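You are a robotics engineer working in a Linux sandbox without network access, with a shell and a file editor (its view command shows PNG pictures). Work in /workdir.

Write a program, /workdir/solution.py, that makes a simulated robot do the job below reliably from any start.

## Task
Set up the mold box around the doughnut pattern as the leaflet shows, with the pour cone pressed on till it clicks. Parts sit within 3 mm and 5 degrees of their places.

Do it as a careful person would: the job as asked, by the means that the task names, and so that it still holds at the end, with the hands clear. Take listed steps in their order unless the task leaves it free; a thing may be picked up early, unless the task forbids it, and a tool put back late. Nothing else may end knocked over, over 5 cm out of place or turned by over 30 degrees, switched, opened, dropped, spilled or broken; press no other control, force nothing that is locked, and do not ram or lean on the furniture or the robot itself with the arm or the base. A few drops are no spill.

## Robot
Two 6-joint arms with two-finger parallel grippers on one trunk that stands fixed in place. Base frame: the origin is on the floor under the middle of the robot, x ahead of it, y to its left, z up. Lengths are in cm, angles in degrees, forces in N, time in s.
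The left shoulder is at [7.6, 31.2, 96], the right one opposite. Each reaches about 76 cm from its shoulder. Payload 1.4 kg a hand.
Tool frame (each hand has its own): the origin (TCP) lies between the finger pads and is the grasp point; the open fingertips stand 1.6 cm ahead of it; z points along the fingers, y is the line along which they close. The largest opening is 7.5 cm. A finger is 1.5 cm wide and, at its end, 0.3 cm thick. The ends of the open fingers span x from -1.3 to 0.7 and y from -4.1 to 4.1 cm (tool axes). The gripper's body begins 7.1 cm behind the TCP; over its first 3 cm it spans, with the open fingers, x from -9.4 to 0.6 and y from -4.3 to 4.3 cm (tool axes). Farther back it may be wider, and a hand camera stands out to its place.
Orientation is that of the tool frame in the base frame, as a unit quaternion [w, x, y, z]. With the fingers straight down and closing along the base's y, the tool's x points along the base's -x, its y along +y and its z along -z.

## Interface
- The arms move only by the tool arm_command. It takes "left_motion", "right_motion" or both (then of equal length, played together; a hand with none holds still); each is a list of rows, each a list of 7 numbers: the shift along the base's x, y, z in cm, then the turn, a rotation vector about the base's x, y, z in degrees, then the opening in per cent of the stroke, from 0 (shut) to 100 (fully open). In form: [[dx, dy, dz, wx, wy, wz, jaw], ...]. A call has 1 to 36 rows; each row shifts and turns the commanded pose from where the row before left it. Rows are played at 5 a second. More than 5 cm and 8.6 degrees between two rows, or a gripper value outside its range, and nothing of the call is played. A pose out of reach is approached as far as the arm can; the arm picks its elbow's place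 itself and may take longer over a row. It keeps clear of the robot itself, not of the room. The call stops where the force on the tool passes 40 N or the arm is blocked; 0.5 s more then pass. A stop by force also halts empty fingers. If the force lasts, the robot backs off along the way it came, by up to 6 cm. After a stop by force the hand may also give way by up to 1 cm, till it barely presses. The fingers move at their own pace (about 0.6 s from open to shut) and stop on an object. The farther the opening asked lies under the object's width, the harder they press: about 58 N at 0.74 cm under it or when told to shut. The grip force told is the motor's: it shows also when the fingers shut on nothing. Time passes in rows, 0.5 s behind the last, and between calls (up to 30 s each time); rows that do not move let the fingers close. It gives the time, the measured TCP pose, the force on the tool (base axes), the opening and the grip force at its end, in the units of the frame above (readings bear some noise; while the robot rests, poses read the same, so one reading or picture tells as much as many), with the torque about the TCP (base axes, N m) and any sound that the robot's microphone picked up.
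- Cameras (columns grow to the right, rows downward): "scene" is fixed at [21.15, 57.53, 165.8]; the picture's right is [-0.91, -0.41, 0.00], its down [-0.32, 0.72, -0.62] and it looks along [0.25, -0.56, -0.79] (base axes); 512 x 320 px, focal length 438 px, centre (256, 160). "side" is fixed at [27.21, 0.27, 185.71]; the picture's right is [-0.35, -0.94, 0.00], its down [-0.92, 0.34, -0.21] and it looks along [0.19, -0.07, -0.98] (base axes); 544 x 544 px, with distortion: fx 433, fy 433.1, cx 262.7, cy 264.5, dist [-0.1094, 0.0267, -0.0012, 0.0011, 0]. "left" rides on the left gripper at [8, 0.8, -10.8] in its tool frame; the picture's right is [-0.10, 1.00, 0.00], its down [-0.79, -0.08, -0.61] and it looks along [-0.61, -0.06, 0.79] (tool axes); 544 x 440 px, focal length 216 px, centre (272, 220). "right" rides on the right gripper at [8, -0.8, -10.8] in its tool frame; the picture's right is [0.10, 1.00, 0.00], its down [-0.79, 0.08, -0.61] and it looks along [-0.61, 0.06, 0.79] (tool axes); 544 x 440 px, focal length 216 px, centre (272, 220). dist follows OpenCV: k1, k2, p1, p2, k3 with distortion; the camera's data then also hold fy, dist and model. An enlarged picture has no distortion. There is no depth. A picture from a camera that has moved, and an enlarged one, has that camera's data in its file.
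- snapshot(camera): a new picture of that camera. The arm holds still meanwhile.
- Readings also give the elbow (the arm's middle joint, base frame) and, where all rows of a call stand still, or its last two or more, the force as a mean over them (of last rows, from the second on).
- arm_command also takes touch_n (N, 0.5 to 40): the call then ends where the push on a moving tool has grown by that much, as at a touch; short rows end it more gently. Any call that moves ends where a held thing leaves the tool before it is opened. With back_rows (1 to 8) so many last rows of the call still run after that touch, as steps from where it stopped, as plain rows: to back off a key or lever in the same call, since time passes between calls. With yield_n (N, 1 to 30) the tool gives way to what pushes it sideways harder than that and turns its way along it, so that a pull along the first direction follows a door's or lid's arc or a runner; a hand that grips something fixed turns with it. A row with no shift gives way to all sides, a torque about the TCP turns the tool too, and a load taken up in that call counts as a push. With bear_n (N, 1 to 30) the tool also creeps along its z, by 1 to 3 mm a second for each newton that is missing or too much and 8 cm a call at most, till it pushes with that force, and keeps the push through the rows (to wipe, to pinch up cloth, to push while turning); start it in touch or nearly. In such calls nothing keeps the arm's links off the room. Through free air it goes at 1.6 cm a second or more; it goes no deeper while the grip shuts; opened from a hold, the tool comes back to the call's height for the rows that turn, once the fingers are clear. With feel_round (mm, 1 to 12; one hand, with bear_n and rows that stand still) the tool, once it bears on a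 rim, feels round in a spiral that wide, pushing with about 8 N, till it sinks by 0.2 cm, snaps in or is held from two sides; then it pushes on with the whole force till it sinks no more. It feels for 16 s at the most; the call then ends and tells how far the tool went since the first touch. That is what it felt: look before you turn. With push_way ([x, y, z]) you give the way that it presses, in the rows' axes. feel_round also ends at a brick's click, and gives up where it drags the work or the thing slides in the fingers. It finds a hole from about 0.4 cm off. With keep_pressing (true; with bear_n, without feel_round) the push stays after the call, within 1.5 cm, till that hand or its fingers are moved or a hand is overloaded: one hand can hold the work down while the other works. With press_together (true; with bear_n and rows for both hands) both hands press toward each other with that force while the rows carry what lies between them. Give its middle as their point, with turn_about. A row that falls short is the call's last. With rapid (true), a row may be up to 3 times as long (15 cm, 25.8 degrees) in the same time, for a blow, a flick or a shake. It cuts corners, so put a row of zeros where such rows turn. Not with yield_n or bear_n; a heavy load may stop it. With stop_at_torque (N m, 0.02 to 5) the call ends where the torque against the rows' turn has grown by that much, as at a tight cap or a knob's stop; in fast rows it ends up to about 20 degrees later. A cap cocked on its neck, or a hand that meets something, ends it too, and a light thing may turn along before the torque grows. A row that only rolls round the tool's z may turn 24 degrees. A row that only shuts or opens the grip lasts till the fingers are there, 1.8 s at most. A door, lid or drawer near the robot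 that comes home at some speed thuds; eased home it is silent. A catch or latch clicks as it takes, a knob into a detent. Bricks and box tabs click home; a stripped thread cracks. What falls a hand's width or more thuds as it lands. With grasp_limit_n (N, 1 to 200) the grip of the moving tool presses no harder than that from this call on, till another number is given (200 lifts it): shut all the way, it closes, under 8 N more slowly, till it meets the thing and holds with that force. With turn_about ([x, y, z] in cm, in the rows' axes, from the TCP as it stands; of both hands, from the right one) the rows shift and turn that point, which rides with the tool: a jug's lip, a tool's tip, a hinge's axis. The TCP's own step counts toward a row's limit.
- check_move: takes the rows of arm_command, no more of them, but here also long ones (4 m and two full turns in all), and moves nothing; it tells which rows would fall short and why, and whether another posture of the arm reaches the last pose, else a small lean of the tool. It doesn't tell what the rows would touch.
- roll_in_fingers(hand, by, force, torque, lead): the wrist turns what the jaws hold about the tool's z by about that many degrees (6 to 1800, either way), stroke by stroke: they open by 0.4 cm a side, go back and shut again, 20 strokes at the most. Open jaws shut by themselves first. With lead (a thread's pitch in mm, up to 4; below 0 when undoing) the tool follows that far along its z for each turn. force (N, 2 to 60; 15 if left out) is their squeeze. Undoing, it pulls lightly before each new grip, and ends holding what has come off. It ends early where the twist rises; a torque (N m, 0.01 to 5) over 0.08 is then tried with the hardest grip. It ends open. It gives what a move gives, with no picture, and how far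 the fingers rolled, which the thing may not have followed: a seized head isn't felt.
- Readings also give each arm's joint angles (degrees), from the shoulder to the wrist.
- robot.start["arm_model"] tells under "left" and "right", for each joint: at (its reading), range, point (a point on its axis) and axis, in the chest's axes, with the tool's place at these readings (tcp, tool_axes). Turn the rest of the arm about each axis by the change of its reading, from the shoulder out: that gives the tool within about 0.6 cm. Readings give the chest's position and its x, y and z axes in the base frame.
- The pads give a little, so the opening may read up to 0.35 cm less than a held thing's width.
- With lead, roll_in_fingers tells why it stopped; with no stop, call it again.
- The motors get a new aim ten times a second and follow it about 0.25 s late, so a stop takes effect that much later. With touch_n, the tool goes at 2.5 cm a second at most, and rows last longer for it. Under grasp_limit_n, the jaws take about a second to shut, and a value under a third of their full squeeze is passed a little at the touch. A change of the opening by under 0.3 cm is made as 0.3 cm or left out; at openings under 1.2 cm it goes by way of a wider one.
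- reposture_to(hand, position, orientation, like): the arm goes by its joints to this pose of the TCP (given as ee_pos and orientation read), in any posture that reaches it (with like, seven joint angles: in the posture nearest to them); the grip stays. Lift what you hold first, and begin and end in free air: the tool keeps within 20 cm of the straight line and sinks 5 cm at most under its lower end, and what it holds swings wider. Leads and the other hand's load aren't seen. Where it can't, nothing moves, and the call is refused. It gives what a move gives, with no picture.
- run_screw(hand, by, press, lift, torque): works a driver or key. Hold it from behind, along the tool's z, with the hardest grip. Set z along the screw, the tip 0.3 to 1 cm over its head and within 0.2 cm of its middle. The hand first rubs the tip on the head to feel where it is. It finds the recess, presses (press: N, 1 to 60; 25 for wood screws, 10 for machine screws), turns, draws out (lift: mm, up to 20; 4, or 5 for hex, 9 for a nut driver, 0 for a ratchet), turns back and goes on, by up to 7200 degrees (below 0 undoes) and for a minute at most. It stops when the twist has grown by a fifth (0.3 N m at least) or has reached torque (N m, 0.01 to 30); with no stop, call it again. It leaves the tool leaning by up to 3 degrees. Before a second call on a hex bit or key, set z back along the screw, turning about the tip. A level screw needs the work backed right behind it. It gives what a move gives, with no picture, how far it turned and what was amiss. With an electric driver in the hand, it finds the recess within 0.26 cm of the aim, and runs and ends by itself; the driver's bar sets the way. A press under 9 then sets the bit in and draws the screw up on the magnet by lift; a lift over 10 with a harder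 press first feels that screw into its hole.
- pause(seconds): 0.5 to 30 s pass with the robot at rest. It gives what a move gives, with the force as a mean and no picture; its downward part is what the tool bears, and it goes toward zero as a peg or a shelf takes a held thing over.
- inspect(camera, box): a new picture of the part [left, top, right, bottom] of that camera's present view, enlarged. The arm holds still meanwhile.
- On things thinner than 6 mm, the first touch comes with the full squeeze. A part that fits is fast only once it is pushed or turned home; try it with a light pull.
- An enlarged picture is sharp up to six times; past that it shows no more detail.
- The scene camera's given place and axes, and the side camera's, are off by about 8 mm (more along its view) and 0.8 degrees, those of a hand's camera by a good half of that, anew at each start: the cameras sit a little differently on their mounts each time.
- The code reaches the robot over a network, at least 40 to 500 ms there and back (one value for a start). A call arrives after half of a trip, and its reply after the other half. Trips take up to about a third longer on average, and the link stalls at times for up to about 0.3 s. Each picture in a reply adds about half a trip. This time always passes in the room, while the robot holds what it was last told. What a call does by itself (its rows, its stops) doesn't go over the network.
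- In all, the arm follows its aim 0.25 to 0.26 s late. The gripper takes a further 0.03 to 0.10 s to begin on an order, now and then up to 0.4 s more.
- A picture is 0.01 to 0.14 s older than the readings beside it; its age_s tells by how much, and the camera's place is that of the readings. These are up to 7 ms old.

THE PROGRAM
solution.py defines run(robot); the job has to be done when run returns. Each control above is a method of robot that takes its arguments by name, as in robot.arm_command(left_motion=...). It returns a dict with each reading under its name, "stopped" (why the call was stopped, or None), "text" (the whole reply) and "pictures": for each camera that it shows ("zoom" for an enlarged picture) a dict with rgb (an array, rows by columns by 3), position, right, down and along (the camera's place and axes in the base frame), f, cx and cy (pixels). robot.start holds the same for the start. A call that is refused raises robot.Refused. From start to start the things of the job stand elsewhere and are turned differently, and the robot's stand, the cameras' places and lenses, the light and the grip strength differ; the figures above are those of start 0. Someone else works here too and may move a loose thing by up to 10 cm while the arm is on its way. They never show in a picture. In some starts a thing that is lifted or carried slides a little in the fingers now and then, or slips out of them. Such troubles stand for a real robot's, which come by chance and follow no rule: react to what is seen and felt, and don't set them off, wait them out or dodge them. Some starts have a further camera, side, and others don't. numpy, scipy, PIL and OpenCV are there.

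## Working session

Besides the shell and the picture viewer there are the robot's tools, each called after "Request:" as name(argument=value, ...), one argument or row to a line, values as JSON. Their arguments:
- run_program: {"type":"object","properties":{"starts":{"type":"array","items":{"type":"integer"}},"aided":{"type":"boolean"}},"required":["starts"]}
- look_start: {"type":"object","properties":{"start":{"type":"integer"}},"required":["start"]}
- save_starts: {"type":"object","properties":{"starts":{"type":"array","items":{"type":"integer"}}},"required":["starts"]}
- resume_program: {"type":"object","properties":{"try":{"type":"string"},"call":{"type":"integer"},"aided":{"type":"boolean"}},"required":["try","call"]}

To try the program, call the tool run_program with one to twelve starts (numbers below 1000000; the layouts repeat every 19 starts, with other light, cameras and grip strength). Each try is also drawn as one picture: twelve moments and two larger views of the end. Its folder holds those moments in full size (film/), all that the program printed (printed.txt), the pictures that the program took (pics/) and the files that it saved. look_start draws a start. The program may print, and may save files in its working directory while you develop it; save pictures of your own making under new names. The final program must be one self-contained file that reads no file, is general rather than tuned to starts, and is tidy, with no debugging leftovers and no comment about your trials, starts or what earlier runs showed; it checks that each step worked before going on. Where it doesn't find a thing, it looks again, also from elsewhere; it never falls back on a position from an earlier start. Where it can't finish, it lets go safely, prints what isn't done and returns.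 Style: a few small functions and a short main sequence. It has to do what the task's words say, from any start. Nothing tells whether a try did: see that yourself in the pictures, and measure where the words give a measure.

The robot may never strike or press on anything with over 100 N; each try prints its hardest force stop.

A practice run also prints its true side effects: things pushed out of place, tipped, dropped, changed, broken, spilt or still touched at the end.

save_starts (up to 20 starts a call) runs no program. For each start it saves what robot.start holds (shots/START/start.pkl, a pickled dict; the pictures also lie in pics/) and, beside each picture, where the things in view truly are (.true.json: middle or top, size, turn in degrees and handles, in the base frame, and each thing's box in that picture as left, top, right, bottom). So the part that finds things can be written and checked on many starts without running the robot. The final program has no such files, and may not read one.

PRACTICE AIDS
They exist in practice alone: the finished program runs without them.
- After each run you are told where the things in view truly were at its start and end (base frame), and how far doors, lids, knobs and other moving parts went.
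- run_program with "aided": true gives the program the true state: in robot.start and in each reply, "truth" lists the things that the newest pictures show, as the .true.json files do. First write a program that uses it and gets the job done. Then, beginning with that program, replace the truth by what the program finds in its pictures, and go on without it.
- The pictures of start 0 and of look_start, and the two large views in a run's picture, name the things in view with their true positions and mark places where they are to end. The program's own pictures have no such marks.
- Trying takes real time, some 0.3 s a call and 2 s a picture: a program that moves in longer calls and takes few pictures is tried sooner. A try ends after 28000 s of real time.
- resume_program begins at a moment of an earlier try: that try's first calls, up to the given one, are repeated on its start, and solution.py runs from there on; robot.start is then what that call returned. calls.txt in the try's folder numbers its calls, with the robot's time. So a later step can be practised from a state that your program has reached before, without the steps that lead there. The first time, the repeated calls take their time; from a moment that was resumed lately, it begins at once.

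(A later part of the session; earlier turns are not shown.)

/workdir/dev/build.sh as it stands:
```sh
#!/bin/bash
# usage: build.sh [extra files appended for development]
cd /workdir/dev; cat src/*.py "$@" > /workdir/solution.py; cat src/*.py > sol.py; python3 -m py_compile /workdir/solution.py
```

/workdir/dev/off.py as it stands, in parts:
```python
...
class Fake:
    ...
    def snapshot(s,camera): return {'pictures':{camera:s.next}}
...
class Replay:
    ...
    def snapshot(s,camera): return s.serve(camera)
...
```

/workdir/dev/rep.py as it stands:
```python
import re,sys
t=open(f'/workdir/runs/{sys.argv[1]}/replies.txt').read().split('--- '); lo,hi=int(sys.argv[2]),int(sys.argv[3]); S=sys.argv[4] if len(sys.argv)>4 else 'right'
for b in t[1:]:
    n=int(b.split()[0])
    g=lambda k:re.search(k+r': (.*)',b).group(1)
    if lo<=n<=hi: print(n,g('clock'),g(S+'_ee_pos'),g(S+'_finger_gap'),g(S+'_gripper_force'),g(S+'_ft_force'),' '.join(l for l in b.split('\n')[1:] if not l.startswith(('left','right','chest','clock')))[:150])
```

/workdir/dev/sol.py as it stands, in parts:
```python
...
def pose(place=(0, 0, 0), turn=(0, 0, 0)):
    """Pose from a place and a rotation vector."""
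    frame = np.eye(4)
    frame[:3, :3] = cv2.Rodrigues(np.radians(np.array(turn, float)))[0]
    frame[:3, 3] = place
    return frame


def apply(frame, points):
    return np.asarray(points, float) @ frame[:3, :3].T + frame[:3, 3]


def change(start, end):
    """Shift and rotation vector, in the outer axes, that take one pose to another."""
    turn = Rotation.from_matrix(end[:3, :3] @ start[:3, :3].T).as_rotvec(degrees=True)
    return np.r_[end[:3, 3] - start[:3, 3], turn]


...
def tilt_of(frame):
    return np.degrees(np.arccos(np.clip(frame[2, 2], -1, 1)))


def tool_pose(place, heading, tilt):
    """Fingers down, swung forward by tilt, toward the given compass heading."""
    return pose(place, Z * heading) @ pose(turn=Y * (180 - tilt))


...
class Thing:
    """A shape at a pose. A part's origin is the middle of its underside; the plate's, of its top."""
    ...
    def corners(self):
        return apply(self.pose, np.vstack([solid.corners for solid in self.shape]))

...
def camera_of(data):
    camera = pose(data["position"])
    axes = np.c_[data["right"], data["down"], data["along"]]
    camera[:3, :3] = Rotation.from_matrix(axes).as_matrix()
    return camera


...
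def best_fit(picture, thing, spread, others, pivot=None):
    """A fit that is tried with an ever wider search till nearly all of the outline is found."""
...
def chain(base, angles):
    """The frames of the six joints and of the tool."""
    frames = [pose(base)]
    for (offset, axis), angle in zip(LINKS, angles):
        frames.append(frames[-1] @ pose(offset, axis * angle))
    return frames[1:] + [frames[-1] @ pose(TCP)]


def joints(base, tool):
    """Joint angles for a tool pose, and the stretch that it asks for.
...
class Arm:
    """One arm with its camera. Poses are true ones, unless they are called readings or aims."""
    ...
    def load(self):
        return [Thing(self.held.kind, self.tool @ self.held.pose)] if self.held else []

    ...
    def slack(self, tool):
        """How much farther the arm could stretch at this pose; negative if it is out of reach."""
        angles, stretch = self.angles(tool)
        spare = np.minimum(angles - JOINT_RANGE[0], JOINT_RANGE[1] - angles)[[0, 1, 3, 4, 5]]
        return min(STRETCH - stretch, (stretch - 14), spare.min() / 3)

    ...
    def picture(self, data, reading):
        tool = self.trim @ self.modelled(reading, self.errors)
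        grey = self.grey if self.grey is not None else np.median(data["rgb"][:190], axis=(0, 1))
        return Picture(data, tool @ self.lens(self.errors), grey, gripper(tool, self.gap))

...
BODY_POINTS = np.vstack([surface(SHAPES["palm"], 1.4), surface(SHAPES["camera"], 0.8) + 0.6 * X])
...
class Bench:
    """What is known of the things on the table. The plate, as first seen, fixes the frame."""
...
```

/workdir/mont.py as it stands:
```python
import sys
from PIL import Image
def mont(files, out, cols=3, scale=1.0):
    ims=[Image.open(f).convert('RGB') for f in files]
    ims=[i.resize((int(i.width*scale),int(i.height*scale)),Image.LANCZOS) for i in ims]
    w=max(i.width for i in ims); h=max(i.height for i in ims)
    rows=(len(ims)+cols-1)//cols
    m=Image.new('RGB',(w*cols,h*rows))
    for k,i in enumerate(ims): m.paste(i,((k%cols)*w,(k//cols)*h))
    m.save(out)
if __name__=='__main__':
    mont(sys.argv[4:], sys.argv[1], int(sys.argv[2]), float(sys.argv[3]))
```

Request:
resume_program(
  try="035_start55",
  call=173,
  aided=true,
)

```text
start 55: the program ran to its end; ended at 438 s after 1 calls; force stops 0; side effects: none; picture: runs/036_start55/film.png
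truly, at the start (base frame, cm): doughnut pattern middle [50.2, -15.2, 74.9], turned -172.0 degrees; corner post middle [66.6, 2.5, 77.5], turned 157.0 degrees; corner post middle [63.1, 17.6, 77.5], turned 38.0 degrees; corner post middle [43.2, -15.4, 77.5], turned -112.0 degrees; corner post middle [40.1, -21.3, 77.5], turned 128.0 degrees; mold panel middle [49.2, 30.5, 77.3], turned 29.0 degrees; mold panel middle [50.9, 27.4, 77.3], turned 29.0 degrees; mold panel middle [52.6, 24.2, 77.3], turned 29.0 degrees; mold panel middle [54.4, 21.1, 77.3], turned 29.0 degrees; pour cone middle [58.2, -15.4, 75.8], turned -82.0 degrees; letter c block middle [41.8, -43.5, 75.6], turned -90.0 degrees; letter a block middle [41.8, -36.0, 75.6], turned -90.0 degrees; letter t block middle [50.3, -43.5, 75.6], turned -90.0 degrees; letter m block middle [50.3, -36.0, 75.6], turned -90.0 degrees; display sign middle [49.8, 61.2, 83.5], turned 180.0 degrees; tube lid middle [40.8, 71.0, 74.7], turned 180.0 degrees
truly, at the end (base frame, cm): doughnut pattern middle [52.7, 5.4, 77.1], turned -118.0 degrees; corner post middle [58.8, -0.5, 78.3], turned -180.0 degrees; corner post middle [63.1, 17.6, 77.5], turned 38.0 degrees; corner post middle [43.2, -15.4, 77.5], turned -112.0 degrees; corner post middle [40.1, -21.3, 77.5], turned 128.0 degrees; mold panel middle [49.2, 30.5, 77.3], turned 29.0 degrees; mold panel middle [50.9, 27.4, 77.3], turned 29.0 degrees; mold panel middle [52.6, 24.2, 77.3], turned 29.0 degrees; mold panel middle [54.4, 21.1, 77.3], turned 29.0 degrees; pour cone middle [52.8, 5.5, 79.8], turned -67.0 degrees; slotted block middle [51.8, 25.8, 74.8], turned -61.0 degrees; mold base middle [52.8, 5.5, 76.5], turned -90.0 degrees; letter c block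 middle [41.8, -43.5, 75.6], turned -90.0 degrees; leaflet middle [85.1, -0.1, 87.3], turned -98.0 degrees; letter a block middle [41.8, -36.0, 75.6], turned -90.0 degrees; letter t block middle [50.3, -43.5, 75.6], turned -90.0 degrees
[([58.8, -0.5, 78.3], -180.0), ([63.1, 17.6, 77.5], 38.0), ([43.2, -15.4, 77.5], -112.0), ([40.1, -21.3, 77.5], 128.0)]
```

```bash
cd /workdir; cat > solution.py <<'E'
def run(robot):
    def show():
        r=robot.snapshot(camera='left')
        print([(t['centre'],t['yaw']) for t in r['truth'] if t['name']=='corner post'])
    show()
    for k in range(4):
        r=robot.arm_command(left_motion=[[0,0,-1.1,0,0,0,50.7],[0,0,0,0,0,0,50.7]]); print(r['left_ee_pos'],r['left_ft_force']); show()
E
```

```text
(no output)
```

Request:
resume_program(
  try="035_start55",
  call=173,
  aided=true,
)

```text
start 55: the program ran to its end; ended at 443 s after 9 calls; force stops 0; side effects: none; picture: runs/037_start55/film.png
truly, at the start (base frame, cm): doughnut pattern middle [50.2, -15.2, 74.9], turned -172.0 degrees; corner post middle [66.6, 2.5, 77.5], turned 157.0 degrees; corner post middle [63.1, 17.6, 77.5], turned 38.0 degrees; corner post middle [43.2, -15.4, 77.5], turned -112.0 degrees; corner post middle [40.1, -21.3, 77.5], turned 128.0 degrees; mold panel middle [49.2, 30.5, 77.3], turned 29.0 degrees; mold panel middle [50.9, 27.4, 77.3], turned 29.0 degrees; mold panel middle [52.6, 24.2, 77.3], turned 29.0 degrees; mold panel middle [54.4, 21.1, 77.3], turned 29.0 degrees; pour cone middle [58.2, -15.4, 75.8], turned -82.0 degrees; letter c block middle [41.8, -43.5, 75.6], turned -90.0 degrees; letter a block middle [41.8, -36.0, 75.6], turned -90.0 degrees; letter t block middle [50.3, -43.5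, 75.6], turned -90.0 degrees; letter m block middle [50.3, -36.0, 75.6], turned -90.0 degrees; display sign middle [49.8, 61.2, 83.5], turned 180.0 degrees; tube lid middle [40.8, 71.0, 74.7], turned 180.0 degrees
truly, at the end (base frame, cm): doughnut pattern middle [52.7, 5.4, 77.1], turned -118.0 degrees; corner post middle [58.8, -0.5, 78.3], turned -180.0 degrees; corner post middle [63.1, 17.6, 77.5], turned 39.0 degrees; corner post middle [43.2, -15.4, 77.5], turned -112.0 degrees; corner post middle [40.1, -21.3, 77.5], turned 128.0 degrees; mold panel middle [49.2, 30.5, 77.3], turned 29.0 degrees; mold panel middle [50.9, 27.4, 77.3], turned 29.0 degrees; mold panel middle [52.6, 24.2, 77.3], turned 29.0 degrees; mold panel middle [54.4, 21.1, 77.3], turned 29.0 degrees; pour cone middle [52.8, 5.5, 79.8], turned -67.0 degrees; slotted block middle [51.8, 25.8, 74.8], turned -61.0 degrees; mold base middle [52.8, 5.5, 76.5], turned -90.0 degrees; letter c block middle [41.8, -43.5, 75.6], turned -90.0 degrees; leaflet middle [85.1, -0.1, 87.3], turned -98.0 degrees; letter a block middle [41.8, -36.0, 75.6], turned -90.0 degrees; letter t block middle [50.3, -43.5, 75.6], turned -90.0 degrees
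[([58.8, -0.5, 78.3], -180.0), ([63.1, 17.6, 77.5], 38.0), ([43.2, -15.4, 77.5], -112.0), ([40.1, -21.3, 77.5], 128.0)]
[63.7, 18.25, 81.69] [-7.2, 3.2, 0.4]
[([58.8, -0.5, 78.3], -180.0), ([63.0, 17.7, 77.5], 39.0), ([43.2, -15.4, 77.5], -112.0), ([40.1, -21.3, 77.5], 128.0)]
[63.44, 18.44, 80.51] [-4.3, 0.9, 0.1]
[([58.8, -0.5, 78.3], -180.0), ([63.1, 17.6, 77.5], 39.0), ([43.2, -15.4, 77.5], -112.0), ([40.1, -21.3, 77.5], 128.0)]
[63.42, 18.37, 79.43] [-4.8, 1.6, 0.2]
[([58.8, -0.5, 78.3], -180.0), ([63.1, 17.6, 77.5], 39.0), ([43.2, -15.4, 77.5], -112.0), ([40.1, -21.3, 77.5], 128.0)]
[63.5, 18.35, 78.39] [-2.5, 0.2, 2.1]
[([58.8, -0.5, 78.3], -180.0), ([63.1, 17.6, 77.5], 39.0), ([43.2, -15.4, 77.5], -112.0), ([40.1, -21.3, 77.5], 128.0)]
```

```bash
cd /workdir; python3 mont.py pics/a.png 3 0.9 runs/037_start55/pics/*_left.png; ls runs/037_start55/pics/*_left.png
```

```text
runs/037_start55/pics/213_left.png
runs/037_start55/pics/215_left.png
runs/037_start55/pics/217_left.png
runs/037_start55/pics/219_left.png
runs/037_start55/pics/221_left.png
```

View /workdir/pics/a.png

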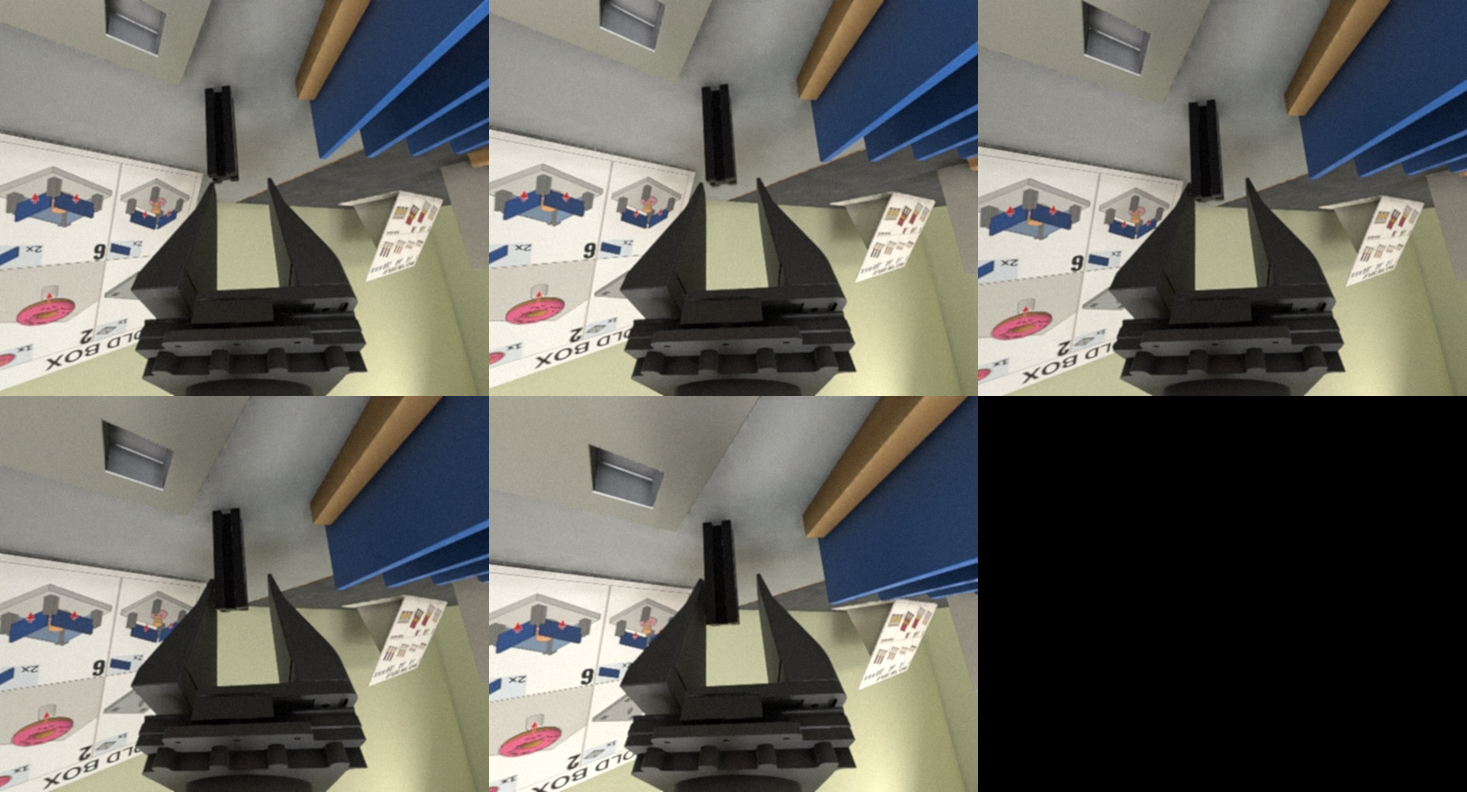

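```bash
cd /workdir/dev; cat > t23.py <<'E'
from off import *
def load_ck(run,name):
    d=pickle.load(open(f'/workdir/runs/{run}/ck_{name}.pkl','rb')); b=Bench.__new__(Bench)
    b.plate=Thing('plate',d['plate']); b.arms=[]
    for k in('loose','mounted','fixtures'): setattr(b,k,[Thing(*t) for t in d[k]])
    b.vacated=d.get('vacated',[])
    for f in d['arms']:
        a=Arm.__new__(Arm); a.__dict__.update(f); a.held=a.held and Thing(*a.held); b.arms.append(a)
    return b
def pic_of(a,f):
    d=json.load(open(f+'.json')); d['rgb']=cv2.imread(f+'.png')[...,::-1].copy(); a.reading=camera_of(d)@inv(a.mount); return a.picture(d,a.reading)
if __name__=='__main__':
    b=load_ck('035_start55','t176'); a=b.arms[0]; a.gap=3.8; P=[t for t in b.loose if t.kind=='post'][0]
    for f in [sorted(glob.glob('/workdir/runs/035_start55/pics/*_left.png'))[-1]]+sorted(glob.glob('/workdir/runs/037_start55/pics/*_left.png')):
        p=pic_of(a,f[:-4]); r=best_fit(p,P,[.6,.6,.5,.7,.7,8],p.hand,pose(P.corners().mean(0)))
        print(joints(a.base,a.reading)[0],'believed in tool',apply(inv(a.tool),P.place+5.2*Z),'seen',apply(inv(a.tool),r.place+5.2*Z),'%.2f'%r.support)
E
python3 t23.py
```

```text
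[-16.68  67.86  20.85  66.91 -28.11 -42.11] believed in tool [ 3.13 -0.42  4.38] seen [ 3.15 -0.41  4.33] 0.90
[-17.19  73.14  13.5   72.04 -30.91 -47.18] believed in tool [ 2.1  -0.63  3.22] seen [ 1.85 -1.16  3.15] 0.92
[-17.2   72.57  16.31  68.6  -31.08 -47.24] believed in tool [ 1.99 -0.25  2.59] seen [ 1.89 -0.5   2.52] 0.93
[-17.09  72.83  18.34  67.06 -31.07 -47.21] believed in tool [ 1.14 -0.58  1.71] seen [ 1.06 -0.69  1.7 ] 0.86
[-17.17  72.83  20.87  64.47 -31.08 -47.24] believed in tool [ 0.36 -0.54  0.92] seen [ 0.4  -0.59  0.91] 0.84
[-17.16  73.95  21.    63.27 -31.07 -47.24] believed in tool [-0.28 -0.47  0.08] seen [-0.18 -0.5   0.09] 0.85
```

```bash
cd /workdir; ls runs/035_start49/fits | tail -22; python3 dev/rep.py 035_start49 312 335 left | cut -c1-150; python3 mont.py pics/a.png 4 0.7 $(ls runs/035_start49/fits/*.jpg | tail -8)
```

```text
050_plate.jpg
051_panel.jpg
051_panel.pkl
052_plate.jpg
053_plate.jpg
054_panel.jpg
054_panel.pkl
055_plate.jpg
056_panel.jpg
056_panel.pkl
057_plate.jpg
058_panel.jpg
058_panel.pkl
059_plate.jpg
060_panel.jpg
060_panel.pkl
061_plate.jpg
062_panel.jpg
062_panel.pkl
063_plate.jpg
064_panel.jpg
064_panel.pkl
312 880.3 [40.91, 38.96, 81.02] 0.39 59.2 [-1.2, 0.6, -1.5] 
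313 884.6 [40.26, 11.64, 92.01] 0.39 58.7 [-2.0, 1.3, -1.2] 
315 886.9 [41.17, 10.18, 87.8] 0.39 59.1 [0.1, 1.2, 1.8] 
316 890.6 [41.27, 10.14, 87.83] 0.39 59.1 [-1.7, 1.3, 0.1] 
317 894.3 [41.25, 10.18, 87.72] 0.39 59.2 [-0.3, -0.5, 1.1] 
320 897.1 [41.09, 10.2, 86.35] 0.39 59.2 [0.6, 0.3, 0.6] 
321 900.8 [41.15, 10.08, 86.23] 0.39 59.1 [0.0, 0.9, 0.2] 
322 909.0 [41.08, 9.92, 85.71] 0.39 59.1 [-2.7, 2.5, 3.4] 
323 914.3 [42.21, 9.98, 85.91] 0.39 59.0 [-0.9, 1.4, 9.7] 
324 916.4 [42.23, 10.01, 86.92] 0.39 59.0 [0.0, 0.6, -1.6] 
325 918.1 [41.05, 10.16, 87.47] 0.39 58.8 [3.1, -0.8, -0.3] 
326 921.9 [41.2, 10.14, 87.64] 0.39 58.8 [0.6, -0.2, -0.1] 
329 924.7 [41.0, 10.14, 86.35] 0.39 58.8 [-0.4, -0.5, 0.8] 
330 928.5 [41.07, 10.08, 86.25] 0.39 59.5 [0.7, 0.7, 0.8] 
331 936.6 [41.13, 9.88, 85.69] 0.39 58.8 [-3.3, 2.9, 2.0] 
332 941.9 [42.24, 9.9, 85.86] 0.39 58.6 [-2.6, 4.1, 11.6] 
333 944.0 [42.3, 9.96, 86.85] 0.39 58.7 [0.3, -0.4, -1.4] 
334 945.7 [41.06, 10.14, 87.38] 0.39 59.6 [2.7, -1.9, 0.0] 
335 949.4 [41.17, 10.2, 87.47] 0.39 59.3 [-0.3, 0.4, -0.9] 
```

View /workdir/pics/a.png

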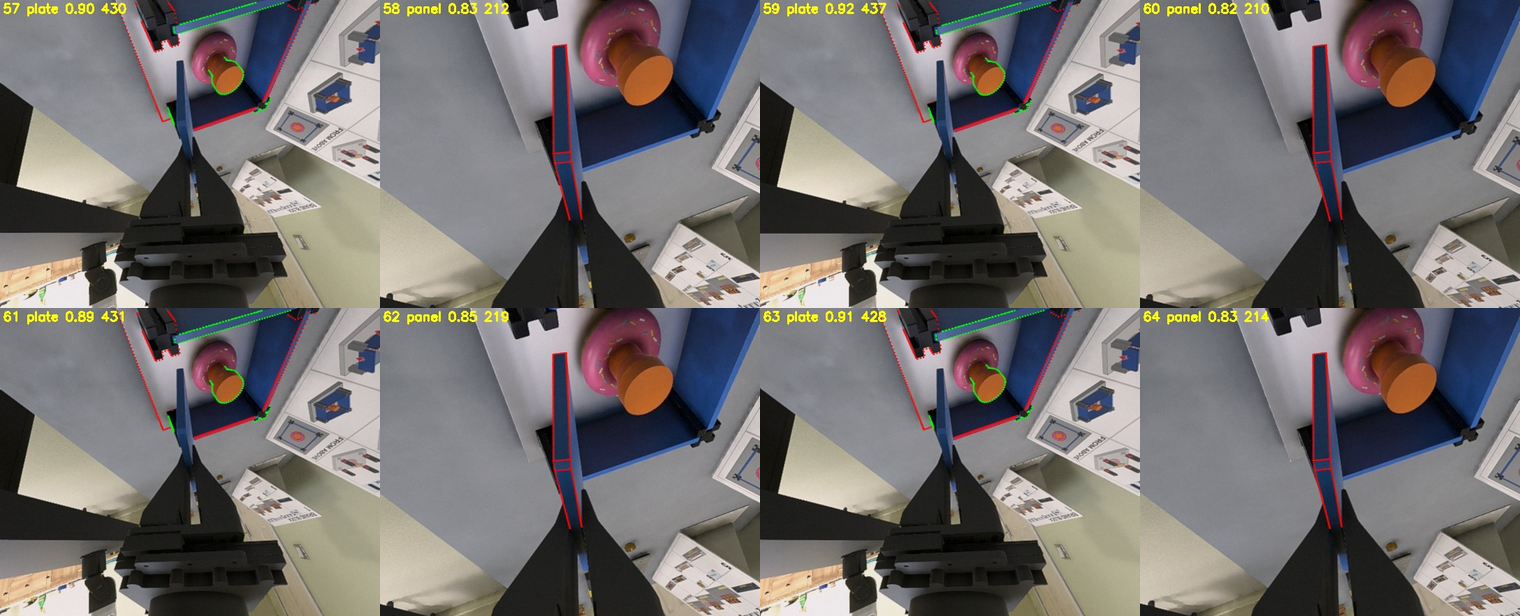

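```bash
cd /workdir/dev; python3 rep.py 035_start41 171 174 right; python3 rep.py 035_start54 169 172 right; python3 rep.py 035_start50 176 180 left;  python3 rep.py 026_start3 140 144 right; grep -c "" ../runs/035_start41/calls.txt; cd ..; python3 mont.py pics/a.png 3 0.9 $(ls runs/035_start41/pics/*_right.png | tail -9 | head -1) $(ls runs/035_start54/pics/*_right.png | tail -9 | head -1) $(ls runs/035_start50/pics/*_right.png | tail -8 | head -1)
```

```text
171 451.7 [50.66, -31.66, 78.72] 3.82 0.1 [-1.9, -0.2, 2.1] 
172 452.9 [50.66, -31.66, 78.74] 1.92 59.9 [0.4, 0.4, -0.3] 
173 454.6 [50.59, -31.63, 81.15] 1.92 59.7 [-0.5, -0.1, -2.0] 
174 455.9 [50.86, -31.54, 88.35] 0.0 42.9 [0.8, 0.1, -2.1] stopped in row 4 (right hand): the held thing left the tool; the commanded pose is now the measured one 
169 438.1 [54.96, -18.9, 79.86] 3.79 0.1 [-0.1, -0.5, 0.8] 
170 440.8 [55.08, -18.8, 79.77] 3.79 0.0 [-3.1, -1.4, 0.8] 
171 442.1 [55.09, -18.81, 79.76] 1.93 52.0 [-1.6, -0.3, 1.8] 
172 443.9 [54.94, -18.77, 81.98] 0.0 39.8 [0.1, -0.1, -1.6] stopped in row 5 (right hand): the held thing left the tool; the commanded pose is now the measured one 
176 508.1 [31.39, -10.85, 77.52] 5.22 0.2 [-0.3, -1.0, 1.5] 
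177 510.8 [31.26, -10.66, 77.15] 5.22 0.0 [1.8, -2.0, -0.4] 
178 512.2 [31.32, -10.74, 77.25] 3.11 53.1 [-0.1, -0.2, -0.1] 
179 513.9 [31.32, -10.6, 79.5] 3.11 53.4 [0.6, -0.2, -1.5] 
180 515.6 [34.93, -8.15, 87.23] 0.0 40.4 [-1.5, 2.5, -0.1] stopped in row 5 (left hand): the held thing left the tool; the commanded pose is now the measured one 
140 403.8 [30.71, -41.47, 101.72] 4.62 0.1 [1.2, 0.4, 0.4] 
141 405.9 [30.71, -41.47, 101.72] 4.62 0.1 [1.3, -1.1, -0.2] 
142 408.8 [30.71, -41.47, 101.72] 4.62 0.0 [0.4, -0.4, 0.3] 
143 410.2 [30.7, -41.47, 101.72] 4.62 0.0 [1.2, 0.1, 0.6] 
144 412.1 [30.7, -41.47, 101.72] 4.62 0.1 [-0.1, -1.3, 1.2] stopped in row 5 (left hand): the held thing left the tool; the commanded pose is now the measured one 
292
```

View /workdir/pics/a.png

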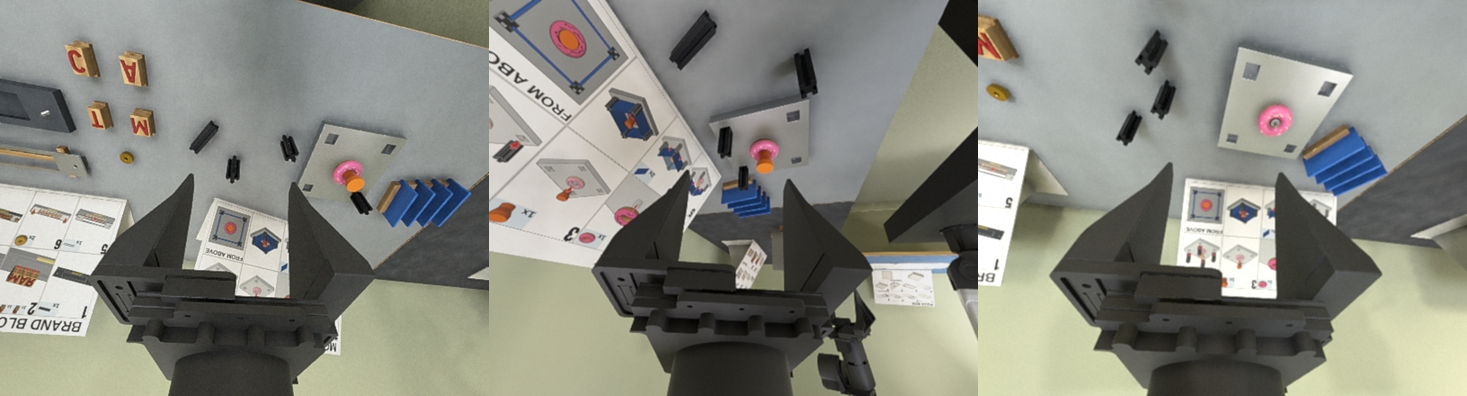

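```bash
cd /workdir/dev; cat > m9.py <<'E'
import pickle
def run(robot):
    out=[]; R=np.random.default_rng(0)
    a=Arm(robot,'right')
    for k in range(260):
        tilt=R.uniform(-35,85); y=R.uniform(-40,20); z=R.uniform(75.5,86); head=R.uniform(-70,100)
        far=tool_pose([46,y,z],head,tilt)
        if a.slack(far)<0: far=tool_pose([38,y,z],head,tilt)
        if a.slack(far)<0: continue
        rows=[[*map(float,change(a.reading,far)),100.]]+[[-1.,0,0,0,0,0,100.]]*int(far[0,3]-24)
        t=robot.check_move(right_motion=rows)['text']
        out.append((far,t))
    pickle.dump((a.base,out),open('probe.pkl','wb')); print(out[0][1][:600])
E
./build.sh m9.py
```

```text
(no output)
```

Request:
run_program(
  starts=[45],
)

```text
start 45: the program ran to its end; ended at 17 s after 212 calls; force stops 0; side effects: none; picture: runs/038_start45/film.png
truly, at the start (base frame, cm): doughnut pattern middle [28.5, -23.8, 74.9], turned -69.0 degrees; corner post middle [39.9, -16.7, 77.5], turned 50.0 degrees; corner post middle [35.2, -22.4, 77.5], turned -127.0 degrees; corner post middle [43.3, -23.1, 77.5], turned 12.0 degrees; corner post middle [40.5, -12.4, 77.5], turned -95.0 degrees; mold panel middle [33.9, 31.0, 77.3], turned 27.0 degrees; mold panel middle [35.5, 27.8, 77.3], turned 27.0 degrees; mold panel middle [37.1, 24.6, 77.3], turned 27.0 degrees; mold panel middle [38.8, 21.4, 77.3], turned 27.0 degrees; pour cone middle [53.1, -19.6, 75.8], turned 56.0 degrees; slotted block middle [36.3, 26.2, 74.8], turned -63.0 degrees; mold base middle [47.8, 5.5, 76.5], turned -90.0 degrees; letter a block middle [36.8, -36.0, 75.6], turned -90.0 degrees; letter m block middle [45.3, -36.0, 75.6], turned -90.0 degrees; letter c block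 middle [36.8, -43.5, 75.6], turned -90.0 degrees; letter t block middle [45.3, -43.5, 75.6], turned -90.0 degrees
truly, at the end (base frame, cm): doughnut pattern middle [28.5, -23.8, 74.9], turned -69.0 degrees; corner post middle [39.9, -16.7, 77.5], turned 50.0 degrees; corner post middle [35.2, -22.4, 77.5], turned -127.0 degrees; corner post middle [43.3, -23.1, 77.5], turned 12.0 degrees; corner post middle [40.5, -12.4, 77.5], turned -95.0 degrees; mold panel middle [33.9, 31.0, 77.3], turned 27.0 degrees; mold panel middle [35.5, 27.8, 77.3], turned 27.0 degrees; mold panel middle [37.1, 24.6, 77.3], turned 27.0 degrees; mold panel middle [38.8, 21.4, 77.3], turned 27.0 degrees; pour cone middle [53.1, -19.6, 75.8], turned 56.0 degrees; slotted block middle [36.3, 26.2, 74.8], turned -63.0 degrees; mold base middle [47.8, 5.5, 76.5], turned -90.0 degrees; letter a block middle [36.8, -36.0, 75.6], turned -90.0 degrees; letter m block middle [45.3, -36.0, 75.6], turned -90.0 degrees; letter c block middle [36.8, -43.5, 75.6], turned -90.0 degrees; letter t block middle [45.3, -43.5, 75.6], turned -90.0 degrees
every row is in reach
```

```bash
cd /workdir/dev; cat > t24.py <<'E'
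from off import *
import re
base,out=pickle.load(open('/workdir/runs/038_start45/probe.pkl','rb'))
print(base); import collections
print(collections.Counter(re.sub(r'[-\d.]+','#',t)[:140] for _,t in out).most_common(5))
R=[]
for far,t in out:
    m=re.search(r"row (\d+)[^;)]*?would meet ([^;]*)",t)
    if m:
        T=pose(-X*(int(m.group(1))-1))@far; ang,st=joints(base,T); fr=chain(base,ang)
        P=apply(T,BODY_POINTS); k=np.argmin(P[:,0])
        R.append((T[1,3],T[:3,3].round(0),'tilt %.0f'%(180-tilt_of(T)),'st %.0f'%st,'wrist',fr[4][:3,3].round(0),'j4',fr[3][:3,3].round(0),'cam',apply(T,[9,0,-12]).round(0),'minx %.1f'%P[k,0],m.group(2)[:22],m.group(1)))
R.sort(key=lambda r:r[0]); print(len(R))
for r in R[::2]: print(*r[1:])
E
python3 t24.py
```

```text
[  6.02 -30.    96.  ]
[('every row is in reach', 90), ('right hand would fall short: row #, #, #, #, #, #, #, #, #, #, #, #, #, #, #, #, #, #, #, #, #, #, # (row #: the arm would meet the other ar', 17), ('right hand would fall short: row #, #, #, #, #, #, #, #, #, #, #, #, #, #, # (row #: the arm would meet the other arm; short by # cm and # d', 17), ("right hand would fall short: row #, #, #, #, #, #, # (row #: the arm would meet the robot's body; short by # cm and # degrees; no clear post", 9), ("right hand would fall short: row #, #, #, #, #, #, #, # (row #: the arm would meet the robot's body; short by # cm and # degrees; no clear p", 9)]
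100
[ 28. -39.  77.] tilt 38 st 12 wrist [ 23. -35.  92.] j4 [ 19. -33.  99.] cam [ 17. -29.  81.] minx 13.9 the robot's body 19
[ 30. -39.  79.] tilt 62 st 8 wrist [ 18. -41.  91.] j4 [ 14. -37.  96.] cam [ 15. -41.  77.] minx 12.7 the robot's body 17
[ 28. -37.  78.] tilt 72 st 19 wrist [ 17. -46.  87.] j4 [ 18. -48.  94.] cam [ 17. -46.  73.] minx 13.0 the robot's body 19
[ 29. -36.  78.] tilt 38 st 15 wrist [ 23. -39.  94.] j4 [ 20. -37. 101.] cam [ 16. -42.  82.] minx 12.8 the robot's body 18
[ 25. -34.  80.] tilt 33 st 14 wrist [ 22. -30.  96.] j4 [ 20. -30. 103.] cam [ 17. -22.  85.] minx 14.1 the robot's body 22
[ 25. -31.  78.] tilt 52 st 15 wrist [ 19. -40.  92.] j4 [ 19. -40. 100.] cam [ 16. -43.  79.] minx 13.0 the robot's body 22
[ 27. -28.  76.] tilt 14 st 18 wrist [ 27. -28.  94.] j4 [ 26. -28. 101.] cam [ 17. -34.  86.] minx 13.6 the robot's body 20
[ 24. -26.  77.] tilt 50 st 10 wrist [ 19. -34.  91.] j4 [ 17. -34.  98.] cam [ 16. -39.  78.] minx 12.7 the robot's body 23
[ 28. -24.  77.] tilt 65 st 14 wrist [ 17. -17.  88.] j4 [ 17. -18.  96.] cam [ 16. -16.  74.] minx 13.0 the robot's body 19
[ 30. -22.  82.] tilt 41 st 18 wrist [ 23. -18.  98.] j4 [ 21. -20. 104.] cam [ 17. -15.  85.] minx 13.6 the robot's body 17
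[ 31. -21.  83.] tilt 46 st 13 wrist [ 22. -22.  98.] j4 [ 18. -24. 103.] cam [ 16. -23.  85.] minx 13.4 the robot's body 16
[ 30. -21.  84.] tilt 61 st 18 wrist [ 19. -14.  96.] j4 [ 18. -16. 103.] cam [ 17. -13.  82.] minx 14.2 the robot's body 17
[ 25. -16.  77.] tilt 15 st 22 wrist [ 25. -16.  94.] j4 [ 25. -16. 102.] cam [18. -7. 86.] minx 14.2 the robot's body 22
[ 27. -16.  81.] tilt 47 st 10 wrist [ 20. -22.  95.] j4 [ 16. -25. 100.] cam [ 16. -26.  82.] minx 12.9 the robot's body 20
[ 32. -14.  86.] tilt 56 st 16 wrist [ 21. -14.  99.] j4 [ 17. -18. 104.] cam [ 17. -15.  85.] minx 14.4 the robot's body 15
[ 31. -12.  83.] tilt 72 st 9 wrist [ 17. -16.  93.] j4 [ 13. -21.  96.] cam [ 17. -15.  78.] minx 14.7 the robot's body 16
[ 24. -10.  81.] tilt 56 st 9 wrist [ 19. -20.  94.] j4 [ 14. -24.  98.] cam [ 17. -24.  80.] minx 13.8 the robot's body 23
[31. -9. 77.] tilt 72 st 32 wrist [19. -2. 86.] j4 [20.  1. 93.] cam [19. -2. 72.] minx 15.4 the robot's body 16
[30. -8. 84.] tilt 54 st 16 wrist [ 20. -13.  97.] j4 [ 17. -17. 102.] cam [ 17. -15.  84.] minx 13.3 the robot's body 17
[29. -7. 79.] tilt 23 st 27 wrist [27. -7. 96.] j4 [ 25.  -9. 103.] cam [16. -9. 86.] minx 13.3 the robot's body 18
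[28. -7. 78.] tilt 60 st 13 wrist [ 17. -12.  90.] j4 [ 14. -17.  94.] cam [ 14. -13.  76.] minx 11.4 the robot's body 19
[32. -6. 86.] tilt 53 st 24 wrist [21. -6. 99.] j4 [ 19. -10. 105.] cam [17. -6. 86.] minx 14.4 the robot's body 15
[40. -5. 81.] tilt 64 st 34 wrist [28.  1. 92.] j4 [27. -1. 99.] cam [27.  2. 78.] minx 23.7 the other arm 7
[27. -5. 77.] tilt 47 st 16 wrist [ 20. -11.  91.] j4 [ 17. -16.  96.] cam [ 16. -15.  78.] minx 12.8 the robot's body 20
[38. -4. 84.] tilt 31 st 41 wrist [ 35.  -1. 101.] j4 [ 35.  -1. 108.] cam [28.  6. 90.] minx 24.8 the other arm 9
[40. -4. 86.] tilt 34 st 45 wrist [ 37.   1. 102.] j4 [ 38.   2. 109.] cam [32.  8. 90.] minx 29.1 the other arm 7
[32. -2. 86.] tilt 63 st 27 wrist [19. -1. 97.] j4 [ 18.  -4. 103.] cam [17. -1. 83.] minx 14.8 the robot's body 15
[44. -1. 83.] tilt 47 st 36 wrist [35. -0. 97.] j4 [ 32.  -3. 103.] cam [29.  0. 84.] minx 26.4 the other arm 3
[30. -0. 76.] tilt 45 st 24 wrist [23. -5. 91.] j4 [20. -9. 97.] cam [17. -8. 79.] minx 13.7 the robot's body 17
[44.  1. 81.] tilt 41 st 38 wrist [36.  1. 97.] j4 [ 34.  -2. 103.] cam [29.  2. 84.] minx 26.6 the other arm 3
[39.  2. 77.] tilt 36 st 39 wrist [33.  4. 93.] j4 [ 32.   2. 100.] cam [25.  6. 81.] minx 22.1 the other arm 8
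[40.  4. 83.] tilt 15 st 46 wrist [ 40.   4. 100.] j4 [ 39.   3. 107.] cam [40. -8. 92.] minx 35.4 the other arm 7
[46.  5. 77.] tilt 25 st 47 wrist [43.  5. 94.] j4 [ 41.   3. 101.] cam [33.  6. 84.] minx 30.0 the other arm 1
[30.  6. 84.] tilt 14 st 41 wrist [ 36.  -0. 100.] j4 [ 36.  -0. 107.] cam [26. 10. 98.] minx 22.7 the other arm 9
[38.  6. 81.] tilt 57 st 50 wrist [29. 13. 94.] j4 [ 30.  15. 101.] cam [27. 16. 80.] minx 23.3 the other arm 1
[38.  6. 81.] tilt 18 st 47 wrist [37.  7. 98.] j4 [ 37.   7. 105.] cam [28. 14. 89.] minx 25.1 the other arm 1
[46.  7. 76.] tilt 26 st 47 wrist [43.  6. 93.] j4 [ 41.   4. 100.] cam [34.  1. 83.] minx 30.9 the other arm 1
[38.  8. 78.] tilt 19 st 49 wrist [37.  9. 95.] j4 [ 38.  10. 102.] cam [32. 19. 86.] minx 28.8 the other arm 1
[46.  8. 84.] tilt 19 st 51 wrist [ 45.   7. 101.] j4 [ 44.   5. 108.] cam [40. -3. 93.] minx 36.6 the other arm 1
[38.  9. 78.] tilt 26 st 51 wrist [36. 12. 95.] j4 [ 37.  13. 102.] cam [31. 20. 85.] minx 27.5 the other arm 1
[42. 10. 81.] tilt 33 st 43 wrist [40.  5. 97.] j4 [ 37.   2. 104.] cam [37. -4. 86.] minx 33.7 the other arm 5
[46. 10. 81.] tilt 29 st 49 wrist [42. 10. 97.] j4 [ 40.   7. 104.] cam [33.  8. 87.] minx 29.6 the other arm 1
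[46. 11. 76.] tilt 24 st 49 wrist [44.  9. 93.] j4 [42.  6. 99.] cam [36.  2. 83.] minx 33.0 the other arm 1
[38. 11. 79.] tilt 37 st 49 wrist [32. 14. 94.] j4 [ 32.  13. 102.] cam [25. 17. 83.] minx 21.5 the other arm 1
[46. 12. 81.] tilt 72 st 42 wrist [32. 13. 90.] j4 [29.  8. 95.] cam [32. 13. 76.] minx 29.6 the other arm 1
[24. 13. 81.] tilt 71 st 24 wrist [15.  2. 91.] j4 [13. -5. 93.] cam [15.  2. 77.] minx 10.6 the robot's body 23
[38. 13. 85.] tilt 23 st 51 wrist [ 36.  14. 102.] j4 [ 35.  13. 110.] cam [25. 15. 93.] minx 22.2 the other arm 1
[46. 15. 82.] tilt 63 st 39 wrist [39.  4. 93.] j4 [34. -0. 97.] cam [37.  3. 79.] minx 33.7 the other arm 1
[46. 18. 85.] tilt 45 st 47 wrist [ 41.  10. 100.] j4 [ 38.   6. 105.] cam [38.  5. 87.] minx 34.7 the other arm 1
[38. 19. 80.] tilt 33 st 48 wrist [36. 14. 96.] j4 [ 34.  11. 103.] cam [34.  6. 85.] minx 31.0 the other arm 1
```

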